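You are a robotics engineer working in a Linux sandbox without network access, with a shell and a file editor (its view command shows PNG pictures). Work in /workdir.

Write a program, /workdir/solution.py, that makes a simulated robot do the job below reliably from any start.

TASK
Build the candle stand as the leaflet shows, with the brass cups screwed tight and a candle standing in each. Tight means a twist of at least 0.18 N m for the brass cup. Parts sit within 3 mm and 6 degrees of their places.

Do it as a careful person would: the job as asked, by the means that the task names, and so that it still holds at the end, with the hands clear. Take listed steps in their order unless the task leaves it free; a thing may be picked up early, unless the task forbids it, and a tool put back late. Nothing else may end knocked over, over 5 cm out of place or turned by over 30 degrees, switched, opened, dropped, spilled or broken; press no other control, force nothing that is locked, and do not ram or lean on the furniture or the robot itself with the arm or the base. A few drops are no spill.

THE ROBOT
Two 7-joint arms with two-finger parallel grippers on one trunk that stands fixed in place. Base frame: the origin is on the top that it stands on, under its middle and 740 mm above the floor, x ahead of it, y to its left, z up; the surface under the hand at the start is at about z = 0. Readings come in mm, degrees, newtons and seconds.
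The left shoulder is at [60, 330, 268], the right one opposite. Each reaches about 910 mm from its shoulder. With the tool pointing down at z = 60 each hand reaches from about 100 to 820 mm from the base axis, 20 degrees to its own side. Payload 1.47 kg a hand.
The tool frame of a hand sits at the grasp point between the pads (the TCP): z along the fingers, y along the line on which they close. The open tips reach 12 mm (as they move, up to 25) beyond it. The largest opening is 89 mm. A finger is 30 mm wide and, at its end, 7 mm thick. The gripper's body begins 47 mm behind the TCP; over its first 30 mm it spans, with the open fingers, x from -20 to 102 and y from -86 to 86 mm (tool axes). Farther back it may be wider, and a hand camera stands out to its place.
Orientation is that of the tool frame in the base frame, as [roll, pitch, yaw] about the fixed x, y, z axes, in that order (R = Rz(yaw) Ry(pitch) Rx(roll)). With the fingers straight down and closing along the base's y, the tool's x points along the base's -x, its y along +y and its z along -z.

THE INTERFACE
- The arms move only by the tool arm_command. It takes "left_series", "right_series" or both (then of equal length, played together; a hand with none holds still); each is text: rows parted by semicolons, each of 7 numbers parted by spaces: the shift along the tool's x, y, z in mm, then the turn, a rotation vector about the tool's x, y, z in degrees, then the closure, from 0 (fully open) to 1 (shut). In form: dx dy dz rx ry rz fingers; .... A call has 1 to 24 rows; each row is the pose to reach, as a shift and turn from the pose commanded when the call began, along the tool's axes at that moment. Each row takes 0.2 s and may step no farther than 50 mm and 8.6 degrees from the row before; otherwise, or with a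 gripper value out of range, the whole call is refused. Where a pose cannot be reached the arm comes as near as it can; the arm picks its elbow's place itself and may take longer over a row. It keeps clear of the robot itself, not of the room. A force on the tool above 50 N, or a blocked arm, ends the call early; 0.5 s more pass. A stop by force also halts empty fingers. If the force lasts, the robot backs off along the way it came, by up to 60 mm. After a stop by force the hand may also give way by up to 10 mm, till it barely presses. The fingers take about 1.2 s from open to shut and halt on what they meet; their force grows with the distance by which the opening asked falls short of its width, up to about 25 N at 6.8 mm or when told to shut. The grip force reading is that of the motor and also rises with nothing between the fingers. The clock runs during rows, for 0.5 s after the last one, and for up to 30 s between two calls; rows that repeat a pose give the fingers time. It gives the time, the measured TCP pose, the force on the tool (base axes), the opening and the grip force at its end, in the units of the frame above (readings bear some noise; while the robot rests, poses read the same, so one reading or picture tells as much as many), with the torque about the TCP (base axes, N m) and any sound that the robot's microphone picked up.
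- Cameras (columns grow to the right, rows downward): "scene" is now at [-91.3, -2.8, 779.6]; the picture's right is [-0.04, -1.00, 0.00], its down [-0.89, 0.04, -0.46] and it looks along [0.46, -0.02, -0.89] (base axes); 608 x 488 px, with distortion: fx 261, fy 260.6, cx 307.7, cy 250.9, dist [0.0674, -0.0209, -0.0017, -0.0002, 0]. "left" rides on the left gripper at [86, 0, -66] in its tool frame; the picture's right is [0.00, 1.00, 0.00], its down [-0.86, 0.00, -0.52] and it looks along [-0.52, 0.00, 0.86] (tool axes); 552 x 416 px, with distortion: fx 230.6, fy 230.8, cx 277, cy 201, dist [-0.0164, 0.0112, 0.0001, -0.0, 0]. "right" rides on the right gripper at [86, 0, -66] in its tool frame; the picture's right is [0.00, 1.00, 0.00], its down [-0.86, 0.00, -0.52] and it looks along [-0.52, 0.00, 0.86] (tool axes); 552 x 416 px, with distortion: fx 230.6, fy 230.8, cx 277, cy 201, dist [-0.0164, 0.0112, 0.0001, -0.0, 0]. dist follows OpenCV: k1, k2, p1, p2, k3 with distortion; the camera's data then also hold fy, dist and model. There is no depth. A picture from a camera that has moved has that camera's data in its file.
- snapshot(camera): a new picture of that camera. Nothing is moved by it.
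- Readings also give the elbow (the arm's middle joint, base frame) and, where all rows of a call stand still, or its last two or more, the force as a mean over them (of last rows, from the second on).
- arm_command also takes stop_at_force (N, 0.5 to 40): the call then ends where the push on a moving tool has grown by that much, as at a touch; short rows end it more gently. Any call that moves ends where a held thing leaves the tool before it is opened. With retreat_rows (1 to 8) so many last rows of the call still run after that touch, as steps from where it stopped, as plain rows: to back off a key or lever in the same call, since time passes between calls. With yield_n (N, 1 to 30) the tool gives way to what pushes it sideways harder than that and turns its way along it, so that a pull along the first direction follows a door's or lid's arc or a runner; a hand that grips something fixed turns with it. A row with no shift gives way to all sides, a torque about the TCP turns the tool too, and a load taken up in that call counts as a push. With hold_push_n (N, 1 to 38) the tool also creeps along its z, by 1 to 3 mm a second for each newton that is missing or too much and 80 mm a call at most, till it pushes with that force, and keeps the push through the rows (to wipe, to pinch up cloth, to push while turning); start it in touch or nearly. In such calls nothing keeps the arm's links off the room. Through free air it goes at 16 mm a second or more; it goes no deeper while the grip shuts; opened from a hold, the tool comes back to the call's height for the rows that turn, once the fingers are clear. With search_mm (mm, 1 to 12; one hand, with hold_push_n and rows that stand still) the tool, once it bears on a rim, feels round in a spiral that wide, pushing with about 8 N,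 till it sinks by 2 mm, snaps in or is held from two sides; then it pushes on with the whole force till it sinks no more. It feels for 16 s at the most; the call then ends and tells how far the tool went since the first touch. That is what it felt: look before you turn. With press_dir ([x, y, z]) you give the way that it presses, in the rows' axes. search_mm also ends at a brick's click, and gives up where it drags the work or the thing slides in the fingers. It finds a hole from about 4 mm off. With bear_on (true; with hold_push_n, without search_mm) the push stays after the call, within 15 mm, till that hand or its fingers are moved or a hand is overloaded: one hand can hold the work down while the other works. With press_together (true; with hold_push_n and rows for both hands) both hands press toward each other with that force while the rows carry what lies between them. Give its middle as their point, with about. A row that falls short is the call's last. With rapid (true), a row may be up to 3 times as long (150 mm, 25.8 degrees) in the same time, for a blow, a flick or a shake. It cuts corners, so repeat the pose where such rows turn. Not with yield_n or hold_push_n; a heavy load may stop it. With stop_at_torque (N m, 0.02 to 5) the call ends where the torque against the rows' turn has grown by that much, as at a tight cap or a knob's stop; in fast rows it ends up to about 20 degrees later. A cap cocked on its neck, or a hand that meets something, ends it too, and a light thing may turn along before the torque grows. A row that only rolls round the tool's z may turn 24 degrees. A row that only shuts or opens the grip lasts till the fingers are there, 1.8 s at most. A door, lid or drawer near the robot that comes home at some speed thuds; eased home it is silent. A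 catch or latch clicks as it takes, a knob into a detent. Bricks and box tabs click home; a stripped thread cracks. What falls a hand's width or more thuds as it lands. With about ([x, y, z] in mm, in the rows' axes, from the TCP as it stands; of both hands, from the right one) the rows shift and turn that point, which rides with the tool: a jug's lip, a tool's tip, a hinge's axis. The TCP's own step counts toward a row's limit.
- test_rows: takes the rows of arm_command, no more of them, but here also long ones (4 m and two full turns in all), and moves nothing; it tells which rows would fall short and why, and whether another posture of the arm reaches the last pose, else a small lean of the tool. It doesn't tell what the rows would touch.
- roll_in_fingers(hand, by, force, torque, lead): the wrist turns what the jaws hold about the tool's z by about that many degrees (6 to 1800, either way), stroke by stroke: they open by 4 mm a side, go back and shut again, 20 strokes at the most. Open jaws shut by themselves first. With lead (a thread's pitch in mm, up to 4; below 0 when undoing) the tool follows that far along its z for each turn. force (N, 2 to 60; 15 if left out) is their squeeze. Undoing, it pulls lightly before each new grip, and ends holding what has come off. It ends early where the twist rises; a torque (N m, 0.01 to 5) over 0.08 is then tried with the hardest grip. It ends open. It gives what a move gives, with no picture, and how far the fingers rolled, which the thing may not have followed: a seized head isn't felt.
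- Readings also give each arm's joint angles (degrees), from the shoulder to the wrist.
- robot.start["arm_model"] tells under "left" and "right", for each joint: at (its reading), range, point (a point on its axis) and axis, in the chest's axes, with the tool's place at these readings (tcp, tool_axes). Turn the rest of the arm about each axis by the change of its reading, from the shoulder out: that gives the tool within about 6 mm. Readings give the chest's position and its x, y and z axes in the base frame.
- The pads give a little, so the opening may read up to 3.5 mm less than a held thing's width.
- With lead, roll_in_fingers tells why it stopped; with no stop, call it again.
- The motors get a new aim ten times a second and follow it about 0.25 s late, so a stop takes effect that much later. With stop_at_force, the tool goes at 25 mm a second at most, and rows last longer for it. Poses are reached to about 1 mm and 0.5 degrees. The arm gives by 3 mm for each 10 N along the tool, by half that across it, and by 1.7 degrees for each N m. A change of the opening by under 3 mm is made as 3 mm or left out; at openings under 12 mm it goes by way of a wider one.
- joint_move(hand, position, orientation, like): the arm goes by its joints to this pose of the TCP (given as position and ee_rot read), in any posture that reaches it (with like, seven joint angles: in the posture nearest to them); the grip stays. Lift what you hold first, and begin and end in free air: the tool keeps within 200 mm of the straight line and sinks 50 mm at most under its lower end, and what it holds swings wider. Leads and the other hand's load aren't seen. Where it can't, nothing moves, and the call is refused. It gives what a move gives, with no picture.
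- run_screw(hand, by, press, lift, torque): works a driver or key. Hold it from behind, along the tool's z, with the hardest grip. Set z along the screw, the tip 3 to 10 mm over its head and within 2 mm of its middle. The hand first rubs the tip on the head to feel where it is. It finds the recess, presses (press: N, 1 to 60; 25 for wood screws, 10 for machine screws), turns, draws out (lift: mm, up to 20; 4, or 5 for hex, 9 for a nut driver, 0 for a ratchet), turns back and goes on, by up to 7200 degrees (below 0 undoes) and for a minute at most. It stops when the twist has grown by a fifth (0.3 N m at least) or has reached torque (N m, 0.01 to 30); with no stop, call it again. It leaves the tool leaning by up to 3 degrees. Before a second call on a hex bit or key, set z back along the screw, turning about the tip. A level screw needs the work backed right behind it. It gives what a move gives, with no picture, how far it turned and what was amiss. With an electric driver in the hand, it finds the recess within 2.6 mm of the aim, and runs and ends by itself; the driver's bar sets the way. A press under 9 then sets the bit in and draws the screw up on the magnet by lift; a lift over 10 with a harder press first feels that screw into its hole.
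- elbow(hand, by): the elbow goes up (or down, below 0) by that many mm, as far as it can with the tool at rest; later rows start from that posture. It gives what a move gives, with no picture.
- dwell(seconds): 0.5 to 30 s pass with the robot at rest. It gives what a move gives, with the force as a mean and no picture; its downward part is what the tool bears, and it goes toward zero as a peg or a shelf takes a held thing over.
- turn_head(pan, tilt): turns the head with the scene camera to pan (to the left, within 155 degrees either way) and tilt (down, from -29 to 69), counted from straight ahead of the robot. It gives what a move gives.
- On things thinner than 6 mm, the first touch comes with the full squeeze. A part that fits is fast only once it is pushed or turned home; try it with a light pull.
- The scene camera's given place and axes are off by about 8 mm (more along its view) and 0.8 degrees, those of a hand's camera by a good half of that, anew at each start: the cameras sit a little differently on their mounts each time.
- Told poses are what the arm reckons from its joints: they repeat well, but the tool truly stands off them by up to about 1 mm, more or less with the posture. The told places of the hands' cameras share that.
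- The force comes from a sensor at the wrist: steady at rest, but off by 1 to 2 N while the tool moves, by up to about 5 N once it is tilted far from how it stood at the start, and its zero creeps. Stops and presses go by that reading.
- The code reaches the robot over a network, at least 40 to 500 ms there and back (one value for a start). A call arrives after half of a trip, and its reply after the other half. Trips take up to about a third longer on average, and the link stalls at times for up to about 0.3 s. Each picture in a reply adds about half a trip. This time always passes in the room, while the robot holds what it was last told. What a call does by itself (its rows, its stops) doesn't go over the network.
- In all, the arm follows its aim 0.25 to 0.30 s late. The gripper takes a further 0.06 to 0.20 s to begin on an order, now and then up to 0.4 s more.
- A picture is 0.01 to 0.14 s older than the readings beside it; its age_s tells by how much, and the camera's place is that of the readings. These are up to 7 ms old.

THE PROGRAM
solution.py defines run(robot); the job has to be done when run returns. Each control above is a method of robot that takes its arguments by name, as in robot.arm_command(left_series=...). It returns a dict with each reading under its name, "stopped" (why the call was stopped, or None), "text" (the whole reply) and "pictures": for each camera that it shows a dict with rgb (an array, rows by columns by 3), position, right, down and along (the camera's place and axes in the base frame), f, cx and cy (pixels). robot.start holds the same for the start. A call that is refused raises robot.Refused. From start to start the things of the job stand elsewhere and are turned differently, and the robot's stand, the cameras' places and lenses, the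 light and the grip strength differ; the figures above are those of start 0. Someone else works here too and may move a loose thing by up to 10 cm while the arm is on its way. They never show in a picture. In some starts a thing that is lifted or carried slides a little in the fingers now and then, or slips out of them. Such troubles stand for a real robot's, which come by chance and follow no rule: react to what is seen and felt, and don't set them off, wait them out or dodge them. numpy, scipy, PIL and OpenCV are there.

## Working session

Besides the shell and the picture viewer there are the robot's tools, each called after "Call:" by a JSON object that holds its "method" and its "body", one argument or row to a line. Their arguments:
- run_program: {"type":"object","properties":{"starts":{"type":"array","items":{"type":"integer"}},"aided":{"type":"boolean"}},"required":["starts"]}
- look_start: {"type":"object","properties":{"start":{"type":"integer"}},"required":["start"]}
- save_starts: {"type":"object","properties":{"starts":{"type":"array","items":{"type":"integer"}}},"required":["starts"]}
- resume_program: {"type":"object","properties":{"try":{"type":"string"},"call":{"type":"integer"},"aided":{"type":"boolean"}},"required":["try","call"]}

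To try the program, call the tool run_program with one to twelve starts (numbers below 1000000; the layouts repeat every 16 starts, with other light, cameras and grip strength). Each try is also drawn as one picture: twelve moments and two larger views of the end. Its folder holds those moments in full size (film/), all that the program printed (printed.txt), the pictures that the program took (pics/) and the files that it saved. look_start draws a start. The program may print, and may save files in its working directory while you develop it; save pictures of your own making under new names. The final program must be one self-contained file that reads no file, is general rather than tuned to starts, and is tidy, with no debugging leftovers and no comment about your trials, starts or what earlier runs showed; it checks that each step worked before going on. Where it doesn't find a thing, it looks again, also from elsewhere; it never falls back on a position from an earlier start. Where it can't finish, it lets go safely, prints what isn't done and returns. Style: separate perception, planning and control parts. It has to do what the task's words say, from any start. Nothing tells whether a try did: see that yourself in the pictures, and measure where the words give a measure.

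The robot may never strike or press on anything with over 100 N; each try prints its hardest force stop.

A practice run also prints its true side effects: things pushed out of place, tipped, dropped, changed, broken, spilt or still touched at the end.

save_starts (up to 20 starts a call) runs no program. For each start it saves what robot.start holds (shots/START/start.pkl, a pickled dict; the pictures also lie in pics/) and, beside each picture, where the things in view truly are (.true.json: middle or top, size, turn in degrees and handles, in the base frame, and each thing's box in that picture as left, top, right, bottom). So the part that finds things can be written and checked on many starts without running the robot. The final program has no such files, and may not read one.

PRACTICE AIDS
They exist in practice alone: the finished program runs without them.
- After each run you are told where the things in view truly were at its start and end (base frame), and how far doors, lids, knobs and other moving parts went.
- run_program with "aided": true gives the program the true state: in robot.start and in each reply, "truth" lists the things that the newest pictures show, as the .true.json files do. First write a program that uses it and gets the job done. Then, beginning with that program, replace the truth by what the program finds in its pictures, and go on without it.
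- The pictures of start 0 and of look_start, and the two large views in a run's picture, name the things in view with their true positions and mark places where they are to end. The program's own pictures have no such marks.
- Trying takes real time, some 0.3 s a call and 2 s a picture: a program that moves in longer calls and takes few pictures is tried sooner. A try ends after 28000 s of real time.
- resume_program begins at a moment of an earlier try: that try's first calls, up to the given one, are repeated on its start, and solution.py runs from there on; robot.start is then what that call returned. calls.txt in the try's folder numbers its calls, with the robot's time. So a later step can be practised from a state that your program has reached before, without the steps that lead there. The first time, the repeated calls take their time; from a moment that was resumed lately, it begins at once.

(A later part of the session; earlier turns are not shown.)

Call:
{"method": "run_program", "body": {
  "starts": [296,297,298,299,300,301,302,303,304,305,306,307]
}}

```text
start 296: the program ran to its end; ended at 764 s after 466 calls; force stops 0; side effects: none; picture: runs/034_start296/film.png
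truly, at the start (base frame, mm): candle stand base middle [252.0, -74.0, 83.0], turned -90.0 degrees; pine knob middle [475.0, 91.0, 26.0], turned -99.0 degrees; white ball middle [422.0, -62.0, 27.0], turned -89.0 degrees; pine knob middle [328.0, 189.0, 26.0], turned -45.0 degrees; grey disc middle [150.0, -47.0, 15.0], turned -176.0 degrees; white ball middle [480.0, -495.0, 27.0], turned 154.0 degrees; grey disc middle [173.0, 268.0, 19.0], turned 144.0 degrees; pine knob middle [183.0, 124.0, 26.0], turned -34.0 degrees; white ball middle [199.0, -418.0, 27.0], turned 76.0 degrees; red candle middle [457.0, -304.0, 68.0], turned -90.0 degrees; red candle middle [457.0, -364.0, 68.0], turned -90.0 degrees; red candle middle [457.0, -424.0, 68.0], turned -90.0 degrees; brass cup middle [500.0, -205.0, 27.0], turned 8.0 degrees; brass cup middle [381.0, 49.0, 27.0], turned -92.0 degrees; brass cup middle [414.0, -137.0, 27.0], turned -38.0 degrees; candle stand leaflet middle [632.0, -74.0, 133.0], turned -90.0 degrees
truly, at the end (base frame, mm): candle stand base middle [252.0, -73.0, 83.0], turned -90.0 degrees; pine knob middle [252.0, -73.0, 54.0], turned -31.0 degrees; white ball middle [251.0, -173.0, 89.0], turned -118.0 degrees; pine knob middle [252.0, -173.0, 54.0], turned -87.0 degrees; grey disc middle [253.0, -73.0, 81.0], turned -153.0 degrees; white ball middle [253.0, 27.0, 89.0], turned -102.0 degrees; grey disc middle [252.0, -73.0, 137.0], turned 119.0 degrees; pine knob middle [252.0, 27.0, 54.0], turned -44.0 degrees; white ball middle [252.0, -73.0, 109.0], turned 166.0 degrees; red candle middle [251.0, -173.0, 178.0], turned -16.0 degrees; red candle middle [252.0, 27.0, 178.0], turned 25.0 degrees; red candle middle [252.0, -73.0,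 218.0], turned -15.0 degrees; brass cup middle [252.0, -73.0, 165.0], turned -164.0 degrees; brass cup middle [251.0, -173.0, 125.0], turned -138.0 degrees; brass cup middle [253.0, 27.0, 125.0], turned -7.0 degrees
The cup on the outer rod was tightened with 0.37 N m.
The cup on the outer rod was tightened with 0.31 N m.
The cup on the middle rod was tightened with 0.32 N m.
The candle stand is built.

start 297: the program ran to its end; ended at 1022 s after 534 calls; force stops 0; side effects: none; picture: runs/034_start297/film.png
truly, at the start (base frame, mm): candle stand base middle [167.0, -23.0, 83.0], turned 110.0 degrees; pine knob middle [324.0, -20.0, 26.0], turned -158.0 degrees; white ball middle [337.0, -229.0, 27.0], turned 60.0 degrees; pine knob middle [306.0, 312.0, 26.0], turned -172.0 degrees; grey disc middle [232.0, -450.0, 19.0], turned 84.0 degrees; white ball middle [600.0, -303.0, 19.0], turned -90.0 degrees; grey disc middle [195.0, 291.0, 19.0], turned -36.0 degrees; pine knob middle [43.0, 233.0, 17.0], turned -5.0 degrees; red candle middle [454.0, -275.0, 68.0], turned -90.0 degrees; red candle middle [454.0, -335.0, 68.0], turned -90.0 degrees; red candle middle [454.0, -395.0, 68.0], turned -90.0 degrees; brass cup middle [484.0, -53.0, 27.0], turned -10.0 degrees; brass cup middle [440.0, 40.0, 27.0], turned -173.0 degrees; brass cup middle [442.0, -173.0, 27.0], turned -113.0 degrees; candle stand work board middle [335.0, -44.0, 15.0], turned -90.0 degrees; candle stand leaflet middle [632.0, -24.0, 133.0], turned -90.0 degrees
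truly, at the end (base frame, mm): candle stand base middle [183.0, -24.0, 83.0], turned 90.0 degrees; pine knob middle [182.0, -124.0, 54.0], turned -177.0 degrees; white ball middle [183.0, -125.0, 89.0], turned 44.0 degrees; pine knob middle [183.0, 76.0, 54.0], turned 144.0 degrees; grey disc middle [183.0, -24.0, 81.0], turned 174.0 degrees; white ball middle [183.0, -24.0, 109.0], turned -12.0 degrees; grey disc middle [183.0, -24.0, 137.0], turned -94.0 degrees; pine knob middle [183.0, -23.0, 54.0], turned 34.0 degrees; white ball middle [183.0, 76.0, 89.0], turned 44.0 degrees; red candle middle [182.0, -124.0, 178.0], turned -75.0 degrees; red candle middle [182.0, -24.0, 218.0], turned -15.0 degrees; red candle middle [183.0, 76.0, 178.0], turned 30.0 degrees; brass cup middle [183.0, -24.0, 165.0], turned -102.0 degrees; brass cup middle [183.0, -124.0, 125.0], turned 127.0 degrees; brass cup middle [183.0, 76.0, 125.0], turned -85.0 degrees
The cup on the outer rod was tightened with 0.31 N m.
The cup on the outer rod was tightened with 0.33 N m.
The cup on the middle rod was tightened with 0.30 N m.
The candle stand is built.

start 298: the program ran to its end; ended at 877 s after 457 calls; force stops 0; side effects: none; picture: runs/034_start298/film.png
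truly, at the start (base frame, mm): candle stand base middle [194.0, 25.0, 82.0], turned 138.0 degrees; pine knob middle [429.0, 17.0, 26.0], turned 177.0 degrees; white ball middle [404.0, -93.0, 27.0], turned 139.0 degrees; pine knob middle [497.0, 221.0, 26.0], turned -103.0 degrees; grey disc middle [300.0, -378.0, 19.0], turned 95.0 degrees; white ball middle [427.0, -322.0, 27.0], turned 72.0 degrees; grey disc middle [93.0, 211.0, 10.0], turned 89.0 degrees; pine knob middle [264.0, 347.0, 26.0], turned 108.0 degrees; white ball middle [152.0, -178.0, 18.0], turned -14.0 degrees; red candle middle [507.0, -254.0, 68.0], turned -90.0 degrees; red candle middle [507.0, -314.0, 68.0], turned -90.0 degrees; red candle middle [507.0, -374.0, 68.0], turned -90.0 degrees; brass cup middle [489.0, 17.0, 27.0], turned 107.0 degrees; brass cup middle [509.0, 149.0, 27.0], turned 61.0 degrees; brass cup middle [519.0, -97.0, 27.0], turned -156.0 degrees; candle stand work board middle [387.0, -24.0, 15.0], turned -90.0 degrees
truly, at the end (base frame, mm): candle stand base middle [226.0, 25.0, 83.0], turned 93.0 degrees; pine knob middle [232.0, -75.0, 54.0], turned 146.0 degrees; white ball middle [232.0, -76.0, 89.0], turned 107.0 degrees; pine knob middle [221.0, 125.0, 54.0], turned -118.0 degrees; grey disc middle [226.0, 25.0, 81.0], turned 173.0 degrees; white ball middle [220.0, 125.0, 89.0], turned -153.0 degrees; grey disc middle [227.0, 24.0, 137.0], turned 115.0 degrees; pine knob middle [226.0, 24.0, 54.0], turned 52.0 degrees; white ball middle [226.0, 25.0, 109.0], turned -43.0 degrees; red candle middle [232.0, -75.0, 178.0], turned -72.0 degrees; red candle middle [226.0, 25.0, 218.0], turned -27.0 degrees; red candle middle [220.0, 124.0, 178.0], turned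 29.0 degrees; brass cup middle [232.0, -75.0, 125.0], turned 50.0 degrees; brass cup middle [226.0, 25.0, 165.0], turned 30.0 degrees; brass cup middle [221.0, 125.0, 125.0], turned -170.0 degrees
The cup on the outer rod was tightened with 0.31 N m.
The cup on the outer rod was tightened with 0.32 N m.
The cup on the middle rod was tightened with 0.31 N m.
The candle stand is built.

start 299: the program ran to its end; ended at 871 s after 472 calls; force stops 0; side effects: none; picture: runs/034_start299/film.png
truly, at the start (base frame, mm): candle stand base middle [324.0, -166.0, 83.0], turned 79.0 degrees; pine knob middle [457.0, 35.0, 26.0], turned 116.0 degrees; white ball middle [475.0, -90.0, 27.0], turned -83.0 degrees; pine knob middle [429.0, 201.0, 26.0], turned 131.0 degrees; grey disc middle [131.0, -137.0, 10.0], turned 9.0 degrees; white ball middle [419.0, -371.0, 27.0], turned -19.0 degrees; grey disc middle [161.0, 28.0, 10.0], turned 50.0 degrees; pine knob middle [82.0, 119.0, 17.0], turned -28.0 degrees; white ball middle [176.0, -340.0, 19.0], turned 138.0 degrees; red candle middle [507.0, -254.0, 68.0], turned -90.0 degrees; red candle middle [507.0, -314.0, 68.0], turned -90.0 degrees; red candle middle [507.0, -374.0, 68.0], turned -90.0 degrees; brass cup middle [406.0, 108.0, 27.0], turned 12.0 degrees; brass cup middle [546.0, 55.0, 27.0], turned -69.0 degrees; brass cup middle [526.0, -167.0, 27.0], turned -173.0 degrees; candle stand work board middle [387.0, -24.0, 15.0], turned -90.0 degrees
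truly, at the end (base frame, mm): candle stand base middle [326.0, -168.0, 83.0], turned 78.0 degrees; pine knob middle [305.0, -266.0, 54.0], turned 91.0 degrees; white ball middle [304.0, -266.0, 89.0], turned -93.0 degrees; pine knob middle [347.0, -70.0, 54.0], turned 83.0 degrees; grey disc middle [326.0, -168.0, 137.0], turned -40.0 degrees; white ball middle [347.0, -70.0, 89.0], turned 75.0 degrees; grey disc middle [325.0, -168.0, 81.0], turned 5.0 degrees; pine knob middle [326.0, -168.0, 54.0], turned -14.0 degrees; white ball middle [326.0, -168.0, 109.0], turned -167.0 degrees; red candle middle [305.0, -266.0, 178.0], turned -117.0 degrees; red candle middle [326.0, -167.0, 218.0], turned -57.0 degrees; red candle middle [347.0, -70.0, 178.0], turned 3.0 degrees; brass cup middle [304.0, -265.0, 125.0], turned -33.0 degrees; brass cup middle [326.0, -168.0, 165.0], turned 33.0 degrees; brass cup middle [347.0, -70.0, 125.0], turned -10.0 degrees
The cup on the outer rod was tightened with 0.34 N m.
The cup on the outer rod was tightened with 0.32 N m.
The cup on the middle rod was tightened with 0.30 N m.
The candle stand is built.

start 300: the program ran to its end; ended at 721 s after 446 calls; force stops 0; side effects: none; picture: runs/034_start300/film.png
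truly, at the start (base frame, mm): candle stand base middle [268.0, 49.0, 83.0], turned 70.0 degrees; pine knob middle [406.0, 212.0, 26.0], turned -54.0 degrees; white ball middle [502.0, -103.0, 27.0], turned 44.0 degrees; pine knob middle [422.0, 327.0, 26.0], turned 106.0 degrees; grey disc middle [265.0, -305.0, 19.0], turned -170.0 degrees; white ball middle [406.0, -222.0, 27.0], turned 70.0 degrees; pine knob middle [151.0, 251.0, 17.0], turned 120.0 degrees; white ball middle [88.0, -51.0, 18.0], turned -67.0 degrees; red candle middle [512.0, -196.0, 68.0], turned -90.0 degrees; red candle middle [512.0, -256.0, 68.0], turned -90.0 degrees; red candle middle [513.0, -316.0, 68.0], turned -90.0 degrees; brass cup middle [421.0, -65.0, 27.0], turned -89.0 degrees; brass cup middle [473.0, 165.0, 27.0], turned -19.0 degrees; brass cup middle [491.0, 8.0, 27.0], turned 40.0 degrees; candle stand work board middle [391.0, 33.0, 15.0], turned -90.0 degrees; candle stand leaflet middle [682.0, 26.0, 133.0], turned -90.0 degrees
truly, at the end (base frame, mm): candle stand base middle [269.0, 49.0, 83.0], turned 70.0 degrees; pine knob middle [304.0, 143.0, 54.0], turned -65.0 degrees; white ball middle [304.0, 143.0, 89.0], turned 70.0 degrees; pine knob middle [234.0, -45.0, 54.0], turned 45.0 degrees; grey disc middle [269.0, 49.0, 81.0], turned -112.0 degrees; white ball middle [235.0, -45.0, 89.0], turned 66.0 degrees; grey disc middle [270.0, 49.0, 137.0], turned -94.0 degrees; pine knob middle [269.0, 49.0, 54.0], turned 116.0 degrees; white ball middle [269.0, 48.0, 109.0], turned -54.0 degrees; red candle middle [234.0, -45.0, 178.0], turned -70.0 degrees; red candle middle [303.0, 143.0, 178.0], turned -65.0 degrees; red candle middle [269.0, 49.0, 218.0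], turned -26.0 degrees; brass cup middle [304.0, 143.0, 125.0], turned -98.0 degrees; brass cup middle [234.0, -45.0, 125.0], turned -86.0 degrees; brass cup middle [269.0, 49.0, 165.0], turned 5.0 degrees
The cup on the outer rod was tightened with 0.32 N m.
The cup on the outer rod was tightened with 0.35 N m.
The cup on the middle rod was tightened with 0.36 N m.
The candle stand is built.

start 301: the program ran to its end; ended at 858 s after 441 calls; force stops 0; side effects: none; picture: runs/034_start301/film.png
truly, at the start (base frame, mm): candle stand base middle [238.0, -37.0, 83.0], turned 66.0 degrees; pine knob middle [497.0, 8.0, 26.0], turned 0.0 degrees; white ball middle [381.0, -44.0, 27.0], turned -83.0 degrees; pine knob middle [340.0, 355.0, 26.0], turned 129.0 degrees; grey disc middle [223.0, -398.0, 19.0], turned -30.0 degrees; white ball middle [359.0, -337.0, 27.0], turned 8.0 degrees; grey disc middle [55.0, 85.0, 10.0], turned -100.0 degrees; pine knob middle [255.0, 256.0, 26.0], turned 168.0 degrees; white ball middle [297.0, -422.0, 27.0], turned 77.0 degrees; red candle middle [509.0, -254.0, 68.0], turned -90.0 degrees; red candle middle [510.0, -314.0, 68.0], turned -90.0 degrees; red candle middle [510.0, -374.0, 68.0], turned -90.0 degrees; brass cup middle [450.0, -131.0, 27.0], turned -40.0 degrees; brass cup middle [541.0, -107.0, 27.0], turned -156.0 degrees; brass cup middle [535.0, 72.0, 27.0], turned 136.0 degrees; candle stand work board middle [389.0, -24.0, 15.0], turned -90.0 degrees
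truly, at the end (base frame, mm): candle stand base middle [235.0, -40.0, 83.0], turned 89.0 degrees; pine knob middle [233.0, -140.0, 54.0], turned -9.0 degrees; white ball middle [232.0, -140.0, 89.0], turned -113.0 degrees; pine knob middle [238.0, 59.0, 54.0], turned 68.0 degrees; grey disc middle [235.0, -41.0, 137.0], turned 43.0 degrees; white ball middle [238.0, 59.0, 89.0], turned 65.0 degrees; grey disc middle [235.0, -40.0, 81.0], turned -82.0 degrees; pine knob middle [235.0, -40.0, 54.0], turned 115.0 degrees; white ball middle [235.0, -40.0, 109.0], turned 150.0 degrees; red candle middle [233.0, -140.0, 178.0], turned -92.0 degrees; red candle middle [235.0, -40.0, 218.0], turned -32.0 degrees; red candle middle [238.0, 59.0, 178.0], turned 14.0 degrees; brass cup middle [233.0, -140.0, 125.0], turned -88.0 degrees; brass cup middle [235.0, -40.0, 165.0], turned 63.0 degrees; brass cup middle [238.0, 60.0, 125.0], turned -152.0 degrees
The cup on the outer rod was tightened with 0.30 N m.
The cup on the outer rod was tightened with 0.33 N m.
The cup on the middle rod was tightened with 0.34 N m.
The candle stand is built.

start 302: the program ran to its end; ended at 669 s after 443 calls; force stops 0; side effects: none; picture: runs/034_start302/film.png
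truly, at the start (base frame, mm): candle stand base middle [178.0, -32.0, 79.0], turned -90.0 degrees; pine knob middle [535.0, 120.0, 26.0], turned -40.0 degrees; white ball middle [354.0, -127.0, 27.0], turned 18.0 degrees; pine knob middle [400.0, 307.0, 26.0], turned 129.0 degrees; grey disc middle [307.0, -19.0, 19.0], turned -124.0 degrees; white ball middle [435.0, -348.0, 27.0], turned -90.0 degrees; grey disc middle [327.0, 170.0, 19.0], turned 47.0 degrees; pine knob middle [88.0, 119.0, 17.0], turned -4.0 degrees; white ball middle [334.0, 69.0, 27.0], turned 52.0 degrees; red candle middle [509.0, -259.0, 68.0], turned -90.0 degrees; red candle middle [508.0, -319.0, 68.0], turned -90.0 degrees; red candle middle [508.0, -379.0, 68.0], turned -90.0 degrees; brass cup middle [494.0, -4.0, 27.0], turned 179.0 degrees; brass cup middle [537.0, -70.0, 27.0], turned 119.0 degrees; brass cup middle [397.0, -48.0, 27.0], turned 97.0 degrees; candle stand work board middle [391.0, -28.0, 15.0], turned -90.0 degrees
truly, at the end (base frame, mm): candle stand base middle [230.0, -32.0, 83.0], turned -90.0 degrees; pine knob middle [230.0, 68.0, 54.0], turned 63.0 degrees; white ball middle [230.0, 68.0, 89.0], turned 49.0 degrees; pine knob middle [230.0, -133.0, 54.0], turned 65.0 degrees; grey disc middle [230.0, -33.0, 137.0], turned -63.0 degrees; white ball middle [231.0, -32.0, 109.0], turned 131.0 degrees; grey disc middle [230.0, -32.0, 81.0], turned 44.0 degrees; pine knob middle [230.0, -32.0, 54.0], turned -3.0 degrees; white ball middle [230.0, -133.0, 89.0], turned 23.0 degrees; red candle middle [230.0, -132.0, 178.0], turned -102.0 degrees; red candle middle [230.0, -32.0, 218.0], turned -31.0 degrees; red candle middle [231.0, 68.0, 178.0], turned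 14.0 degrees; brass cup middle [230.0, -132.0, 125.0], turned 133.0 degrees; brass cup middle [230.0, -32.0, 165.0], turned -4.0 degrees; brass cup middle [230.0, 68.0, 125.0], turned 97.0 degrees
The cup on the outer rod was tightened with 0.35 N m.
The cup on the outer rod was tightened with 0.33 N m.
The cup on the middle rod was tightened with 0.31 N m.
The candle stand is built.

start 303: the program ran to its end; ended at 656 s after 439 calls; force stops 0; side effects: none; picture: runs/034_start303/film.png
truly, at the start (base frame, mm): candle stand base middle [316.0, -26.0, 83.0], turned -90.0 degrees; pine knob middle [513.0, -100.0, 26.0], turned -8.0 degrees; white ball middle [475.0, -189.0, 27.0], turned 174.0 degrees; pine knob middle [368.0, 317.0, 26.0], turned -164.0 degrees; grey disc middle [218.0, -339.0, 19.0], turned 41.0 degrees; white ball middle [561.0, -419.0, 27.0], turned -85.0 degrees; grey disc middle [313.0, 195.0, 19.0], turned 3.0 degrees; pine knob middle [154.0, 220.0, 17.0], turned 42.0 degrees; white ball middle [130.0, -87.0, 18.0], turned 23.0 degrees; red candle middle [507.0, -254.0, 68.0], turned -90.0 degrees; red candle middle [507.0, -314.0, 68.0], turned -90.0 degrees; red candle middle [507.0, -374.0, 68.0], turned -90.0 degrees; brass cup middle [496.0, 50.0, 27.0], turned -142.0 degrees; brass cup middle [397.0, 12.0, 27.0], turned -147.0 degrees; brass cup middle [444.0, -56.0, 27.0], turned 44.0 degrees; candle stand work board middle [387.0, -24.0, 15.0], turned -90.0 degrees
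truly, at the end (base frame, mm): candle stand base middle [317.0, -28.0, 83.0], turned -91.0 degrees; pine knob middle [315.0, -127.0, 54.0], turned -36.0 degrees; white ball middle [317.0, -28.0, 109.0], turned -111.0 degrees; pine knob middle [317.0, 72.0, 54.0], turned 152.0 degrees; grey disc middle [317.0, -28.0, 137.0], turned 82.0 degrees; white ball middle [317.0, 72.0, 89.0], turned 49.0 degrees; grey disc middle [317.0, -28.0, 81.0], turned -13.0 degrees; pine knob middle [316.0, -27.0, 54.0], turned 24.0 degrees; white ball middle [316.0, -128.0, 89.0], turned 20.0 degrees; red candle middle [316.0, -127.0, 178.0], turned -90.0 degrees; red candle middle [317.0, -27.0, 218.0], turned -46.0 degrees; red candle middle [318.0, 72.0, 178.0], turned 14.0 degrees; brass cup middle [318.0, 72.0, 125.0], turned -159.0 degrees; brass cup middle [317.0, -28.0, 165.0], turned 149.0 degrees; brass cup middle [316.0, -128.0, 125.0], turned 43.0 degrees
The cup on the outer rod was tightened with 0.31 N m.
The cup on the outer rod was tightened with 0.31 N m.
The cup on the middle rod was tightened with 0.32 N m.
The candle stand is built.

start 304: the program ran to its end; ended at 916 s after 490 calls; force stops 0; side effects: none; picture: runs/034_start304/film.png
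truly, at the start (base frame, mm): candle stand base middle [306.0, 33.0, 83.0], turned -90.0 degrees; pine knob middle [441.0, 206.0, 26.0], turned 90.0 degrees; white ball middle [445.0, -123.0, 27.0], turned -44.0 degrees; pine knob middle [375.0, 378.0, 26.0], turned -29.0 degrees; grey disc middle [204.0, -231.0, 16.0], turned -90.0 degrees; white ball middle [375.0, -365.0, 27.0], turned 177.0 degrees; grey disc middle [279.0, 242.0, 19.0], turned 176.0 degrees; pine knob middle [163.0, -64.0, 17.0], turned 148.0 degrees; white ball middle [112.0, 86.0, 19.0], turned -120.0 degrees; red candle middle [509.0, -198.0, 68.0], turned -90.0 degrees; red candle middle [508.0, -258.0, 68.0], turned -90.0 degrees; red candle middle [508.0, -318.0, 68.0], turned -90.0 degrees; brass cup middle [423.0, 137.0, 27.0], turned 108.0 degrees; brass cup middle [485.0, 97.0, 27.0], turned 8.0 degrees; brass cup middle [513.0, 185.0, 27.0], turned -174.0 degrees; candle stand work board middle [391.0, 33.0, 15.0], turned -90.0 degrees
truly, at the end (base frame, mm): candle stand base middle [306.0, 33.0, 83.0], turned -91.0 degrees; pine knob middle [305.0, -67.0, 54.0], turned 83.0 degrees; white ball middle [306.0, -67.0, 89.0], turned -15.0 degrees; pine knob middle [307.0, 33.0, 54.0], turned -94.0 degrees; grey disc middle [306.0, 33.0, 137.0], turned -136.0 degrees; white ball middle [308.0, 132.0, 89.0], turned -121.0 degrees; grey disc middle [307.0, 32.0, 81.0], turned -176.0 degrees; pine knob middle [307.0, 132.0, 54.0], turned 176.0 degrees; white ball middle [306.0, 32.0, 109.0], turned -118.0 degrees; red candle middle [305.0, -67.0, 178.0], turned -100.0 degrees; red candle middle [306.0, 32.0, 218.0], turned -47.0 degrees; red candle middle [307.0, 132.0, 178.0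], turned -76.0 degrees; brass cup middle [305.0, -67.0, 125.0], turned 60.0 degrees; brass cup middle [307.0, 133.0, 125.0], turned 67.0 degrees; brass cup middle [306.0, 33.0, 165.0], turned 60.0 degrees
The cup on the outer rod was tightened with 0.33 N m.
The cup on the outer rod was tightened with 0.32 N m.
The cup on the middle rod was tightened with 0.34 N m.
The candle stand is built.

start 305: the program ran to its end; ended at 780 s after 463 calls; force stops 0; side effects: none; picture: runs/034_start305/film.png
truly, at the start (base frame, mm): candle stand base middle [139.0, 16.0, 81.0], turned -107.0 degrees; pine knob middle [336.0, -111.0, 26.0], turned 5.0 degrees; white ball middle [431.0, -128.0, 27.0], turned 12.0 degrees; pine knob middle [352.0, 239.0, 26.0], turned 131.0 degrees; grey disc middle [243.0, -316.0, 19.0], turned 46.0 degrees; white ball middle [393.0, -270.0, 27.0], turned 170.0 degrees; grey disc middle [223.0, 361.0, 19.0], turned 39.0 degrees; pine knob middle [-22.0, 102.0, 17.0], turned 74.0 degrees; white ball middle [269.0, -93.0, 27.0], turned 18.0 degrees; red candle middle [457.0, -254.0, 68.0], turned -90.0 degrees; red candle middle [457.0, -314.0, 68.0], turned -90.0 degrees; red candle middle [457.0, -374.0, 68.0], turned -90.0 degrees; brass cup middle [374.0, 80.0, 27.0], turned -151.0 degrees; brass cup middle [419.0, 192.0, 27.0], turned 81.0 degrees; brass cup middle [433.0, -26.0, 27.0], turned 158.0 degrees; candle stand leaflet middle [632.0, -24.0, 133.0], turned -90.0 degrees
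truly, at the end (base frame, mm): candle stand base middle [182.0, 15.0, 83.0], turned -95.0 degrees; pine knob middle [172.0, -85.0, 54.0], turned -7.0 degrees; white ball middle [191.0, 114.0, 89.0], turned 52.0 degrees; pine knob middle [190.0, 114.0, 54.0], turned 75.0 degrees; grey disc middle [182.0, 14.0, 81.0], turned 128.0 degrees; white ball middle [182.0, 14.0, 109.0], turned 72.0 degrees; grey disc middle [182.0, 15.0, 137.0], turned -41.0 degrees; pine knob middle [181.0, 15.0, 54.0], turned -95.0 degrees; white ball middle [172.0, -85.0, 89.0], turned 1.0 degrees; red candle middle [172.0, -85.0, 178.0], turned -66.0 degrees; red candle middle [182.0, 15.0, 218.0], turned -20.0 degrees; red candle middle [191.0, 114.0, 178.0], turned 24.0 degrees; brass cup middle [191.0, 114.0, 125.0], turned -142.0 degrees; brass cup middle [182.0, 15.0, 165.0], turned 11.0 degrees; brass cup middle [173.0, -85.0, 125.0], turned 107.0 degrees
The cup on the outer rod was tightened with 0.32 N m.
The cup on the outer rod was tightened with 0.34 N m.
The cup on the middle rod was tightened with 0.34 N m.
The candle stand is built.

start 306: the program ran to its end; ended at 679 s after 445 calls; force stops 0; side effects: none; picture: runs/034_start306/film.png
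truly, at the start (base frame, mm): candle stand base middle [302.0, -74.0, 83.0], turned -90.0 degrees; pine knob middle [396.0, 72.0, 26.0], turned 129.0 degrees; white ball middle [543.0, -94.0, 27.0], turned -160.0 degrees; pine knob middle [376.0, 189.0, 26.0], turned -16.0 degrees; grey disc middle [200.0, -61.0, 15.0], turned -112.0 degrees; white ball middle [352.0, -410.0, 27.0], turned 30.0 degrees; grey disc middle [304.0, 304.0, 19.0], turned -115.0 degrees; pine knob middle [248.0, 158.0, 26.0], turned -179.0 degrees; white ball middle [95.0, -244.0, 18.0], turned -172.0 degrees; red candle middle [507.0, -304.0, 68.0], turned -90.0 degrees; red candle middle [507.0, -364.0, 68.0], turned -90.0 degrees; red candle middle [507.0, -424.0, 68.0], turned -90.0 degrees; brass cup middle [504.0, -256.0, 27.0], turned 73.0 degrees; brass cup middle [510.0, 63.0, 27.0], turned 64.0 degrees; brass cup middle [434.0, -59.0, 27.0], turned 28.0 degrees; candle stand work board middle [387.0, -74.0, 15.0], turned -90.0 degrees
truly, at the end (base frame, mm): candle stand base middle [302.0, -74.0, 83.0], turned -90.0 degrees; pine knob middle [302.0, 26.0, 54.0], turned 113.0 degrees; white ball middle [302.0, 26.0, 89.0], turned 80.0 degrees; pine knob middle [302.0, -174.0, 54.0], turned -49.0 degrees; grey disc middle [302.0, -74.0, 81.0], turned 3.0 degrees; white ball middle [303.0, -174.0, 89.0], turned 72.0 degrees; grey disc middle [302.0, -73.0, 137.0], turned -173.0 degrees; pine knob middle [303.0, -74.0, 54.0], turned 160.0 degrees; white ball middle [302.0, -73.0, 109.0], turned 155.0 degrees; red candle middle [302.0, -174.0, 178.0], turned -15.0 degrees; red candle middle [302.0, -74.0, 218.0], turned -45.0 degrees; red candle middle [302.0, 26.0, 178.0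], turned 15.0 degrees; brass cup middle [302.0, -74.0, 165.0], turned 160.0 degrees; brass cup middle [302.0, 26.0, 125.0], turned 47.0 degrees; brass cup middle [302.0, -174.0, 125.0], turned 24.0 degrees
The cup on the outer rod was tightened with 0.34 N m.
The cup on the outer rod was tightened with 0.35 N m.
The cup on the middle rod was tightened with 0.32 N m.
The candle stand is built.

start 307: the program ran to its end; ended at 841 s after 459 calls; force stops 0; side effects: none; picture: runs/034_start307/film.png
truly, at the start (base frame, mm): candle stand base middle [305.0, -105.0, 83.0], turned -7.0 degrees; pine knob middle [349.0, 187.0, 26.0], turned -61.0 degrees; white ball middle [473.0, -203.0, 27.0], turned 13.0 degrees; pine knob middle [375.0, 292.0, 26.0], turned 51.0 degrees; grey disc middle [205.0, -354.0, 17.0], turned 61.0 degrees; white ball middle [419.0, -403.0, 27.0], turned 9.0 degrees; grey disc middle [204.0, 47.0, 16.0], turned -61.0 degrees; pine knob middle [100.0, 43.0, 17.0], turned 153.0 degrees; white ball middle [303.0, -370.0, 27.0], turned -163.0 degrees; red candle middle [507.0, -254.0, 68.0], turned -90.0 degrees; red candle middle [507.0, -314.0, 68.0], turned -90.0 degrees; red candle middle [507.0, -374.0, 68.0], turned -90.0 degrees; brass cup middle [487.0, 115.0, 27.0], turned -167.0 degrees; brass cup middle [377.0, -212.0, 27.0], turned -111.0 degrees; brass cup middle [507.0, -84.0, 27.0], turned -128.0 degrees; candle stand work board middle [387.0, -24.0, 15.0], turned -90.0 degrees
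truly, at the end (base frame, mm): candle stand base middle [305.0, -110.0, 83.0], turned -10.0 degrees; pine knob middle [403.0, -128.0, 54.0], turned -84.0 degrees; white ball middle [304.0, -110.0, 109.0], turned -25.0 degrees; pine knob middle [207.0, -92.0, 54.0], turned -20.0 degrees; grey disc middle [305.0, -110.0, 137.0], turned 91.0 degrees; white ball middle [403.0, -128.0, 89.0], turned 61.0 degrees; grey disc middle [304.0, -110.0, 81.0], turned -25.0 degrees; pine knob middle [305.0, -111.0, 54.0], turned 141.0 degrees; white ball middle [206.0, -92.0, 89.0], turned -95.0 degrees; red candle middle [403.0, -128.0, 178.0], turned -100.0 degrees; red candle middle [304.0, -110.0, 218.0], turned -67.0 degrees; red candle middle [206.0, -92.0, 178.0], turned 20.0 degrees; brass cup middle [403.0, -128.0, 125.0], turned 153.0 degrees; brass cup middle [206.0, -92.0, 125.0], turned -104.0 degrees; brass cup middle [305.0, -110.0, 165.0], turned -126.0 degrees
The cup on the outer rod was tightened with 0.27 N m.
The cup on the outer rod was tightened with 0.33 N m.
The cup on the middle rod was tightened with 0.30 N m.
The candle stand is built.
```

```bash
cd /workdir && cmp solution.py dev/final_034.py && echo same && wc -l solution.py && ls runs | tail -15 && for d in runs/034_*; do echo "== $d: $(wc -l < $d/calls.txt) calls"; cat $d/printed.txt | head -20; done
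```

```text
same
2428 solution.py
033_start211
033_start217
033_start218
034_start296
034_start297
034_start298
034_start299
034_start300
034_start301
034_start302
034_start303
034_start304
034_start305
034_start306
034_start307
== runs/034_start296: 466 calls
The cup on the outer rod was tightened with 0.37 N m.
The cup on the outer rod was tightened with 0.31 N m.
The cup on the middle rod was tightened with 0.32 N m.
The candle stand is built.
== runs/034_start297: 534 calls
The cup on the outer rod was tightened with 0.31 N m.
The cup on the outer rod was tightened with 0.33 N m.
The cup on the middle rod was tightened with 0.30 N m.
The candle stand is built.
== runs/034_start298: 457 calls
The cup on the outer rod was tightened with 0.31 N m.
The cup on the outer rod was tightened with 0.32 N m.
The cup on the middle rod was tightened with 0.31 N m.
The candle stand is built.
== runs/034_start299: 472 calls
The cup on the outer rod was tightened with 0.34 N m.
The cup on the outer rod was tightened with 0.32 N m.
The cup on the middle rod was tightened with 0.30 N m.
The candle stand is built.
== runs/034_start300: 446 calls
The cup on the outer rod was tightened with 0.32 N m.
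The cup on the outer rod was tightened with 0.35 N m.
The cup on the middle rod was tightened with 0.36 N m.
The candle stand is built.
== runs/034_start301: 441 calls
The cup on the outer rod was tightened with 0.30 N m.
The cup on the outer rod was tightened with 0.33 N m.
The cup on the middle rod was tightened with 0.34 N m.
The candle stand is built.
== runs/034_start302: 443 calls
The cup on the outer rod was tightened with 0.35 N m.
The cup on the outer rod was tightened with 0.33 N m.
The cup on the middle rod was tightened with 0.31 N m.
The candle stand is built.
== runs/034_start303: 439 calls
The cup on the outer rod was tightened with 0.31 N m.
The cup on the outer rod was tightened with 0.31 N m.
The cup on the middle rod was tightened with 0.32 N m.
The candle stand is built.
== runs/034_start304: 490 calls
The cup on the outer rod was tightened with 0.33 N m.
The cup on the outer rod was tightened with 0.32 N m.
The cup on the middle rod was tightened with 0.34 N m.
The candle stand is built.
== runs/034_start305: 463 calls
The cup on the outer rod was tightened with 0.32 N m.
The cup on the outer rod was tightened with 0.34 N m.
The cup on the middle rod was tightened with 0.34 N m.
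The candle stand is built.
== runs/034_start306: 445 calls
The cup on the outer rod was tightened with 0.34 N m.
The cup on the outer rod was tightened with 0.35 N m.
The cup on the middle rod was tightened with 0.32 N m.
The candle stand is built.
== runs/034_start307: 459 calls
The cup on the outer rod was tightened with 0.27 N m.
The cup on the outer rod was tightened with 0.33 N m.
The cup on the middle rod was tightened with 0.30 N m.
The candle stand is built.
```

```bash
cd /workdir && sed -n 1,80p dev/trace.py; echo ------; head -30 runs/034_start297/calls.txt | cut -c1-260; ls runs/034_start297
```

```text
# sequence of hand-camera pictures of an unaided try: tool point and its distance to the nearest rod at the end
import sys,glob,json,re,numpy as np
def tool(j):
    p,r,d,a=[np.array(j[k],float) for k in ('position','right','down','along')]
    x=-0.856*d-0.517*a; z=-0.517*d+0.856*a
    return p-86*x+66*z
for spec in sys.argv[1:]:
    run,bx,by,yaw=spec.split(','); bx,by,yaw=map(float,(bx,by,yaw))
    u=np.array([np.cos(np.radians(yaw)),np.sin(np.radians(yaw))]); rods=[np.array([bx,by])+k*100*u for k in (-1,0,1)]
    fs=sorted(glob.glob(f'/workdir/runs/{run}/pics/*.json'),key=lambda f:int(f.split('/')[-1].split('_')[0]))
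    out=[];last=None
    for f in fs:
        n,side=f.split('/')[-1][:-5].split('_')[:2]
        if int(n)<15 or side=='scene': continue
        t=tool(json.load(open(f))); d=[np.linalg.norm(t[:2]-r) for r in rods]
        key=(side[0],'R%d'%np.argmin(d)) if min(d)<42 and t[2]>60 else (side[0],tuple(t[:2].round()))
        same=last and key[0]==last[0] and (key[1]==last[1] or (not isinstance(key[1],str) and not isinstance(last[1],str) and np.linalg.norm(np.subtract(key[1],last[1]))<45))
        if same: out[-1][1]+=1
        else: out.append(['%d%s%s'%(int(n),key[0],key[1] if isinstance(key[1],str) else '(%d,%d)'%key[1]),1])
        last=key
    print(run,' '.join('%sx%d'%tuple(o) for o in out)); print()
------
1 3.5 s joint_move
2 8.0 s joint_move
3 8.4 s snapshot
4 10.6 s joint_move
5 11.0 s snapshot
6 13.9 s joint_move
7 14.3 s snapshot
8 18.1 s joint_move
9 18.5 s snapshot
10 21.2 s joint_move
11 21.6 s snapshot
12 27.3 s joint_move
13 27.7 s snapshot
14 30.4 s joint_move
15 33.2 s joint_move
16 33.6 s snapshot
17 36.5 s joint_move
18 36.9 s snapshot
19 39.9 s joint_move
20 40.3 s snapshot
21 44.2 s joint_move
22 44.5 s snapshot
23 47.1 s joint_move
24 47.5 s snapshot
25 53.1 s joint_move
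26 53.5 s snapshot
27 56.1 s joint_move
28 73.6 s joint_move
29 74.0 s test_rows
30 76.1 s arm_command
calls.txt
film
film.png
pics
printed.txt
solution.py
```

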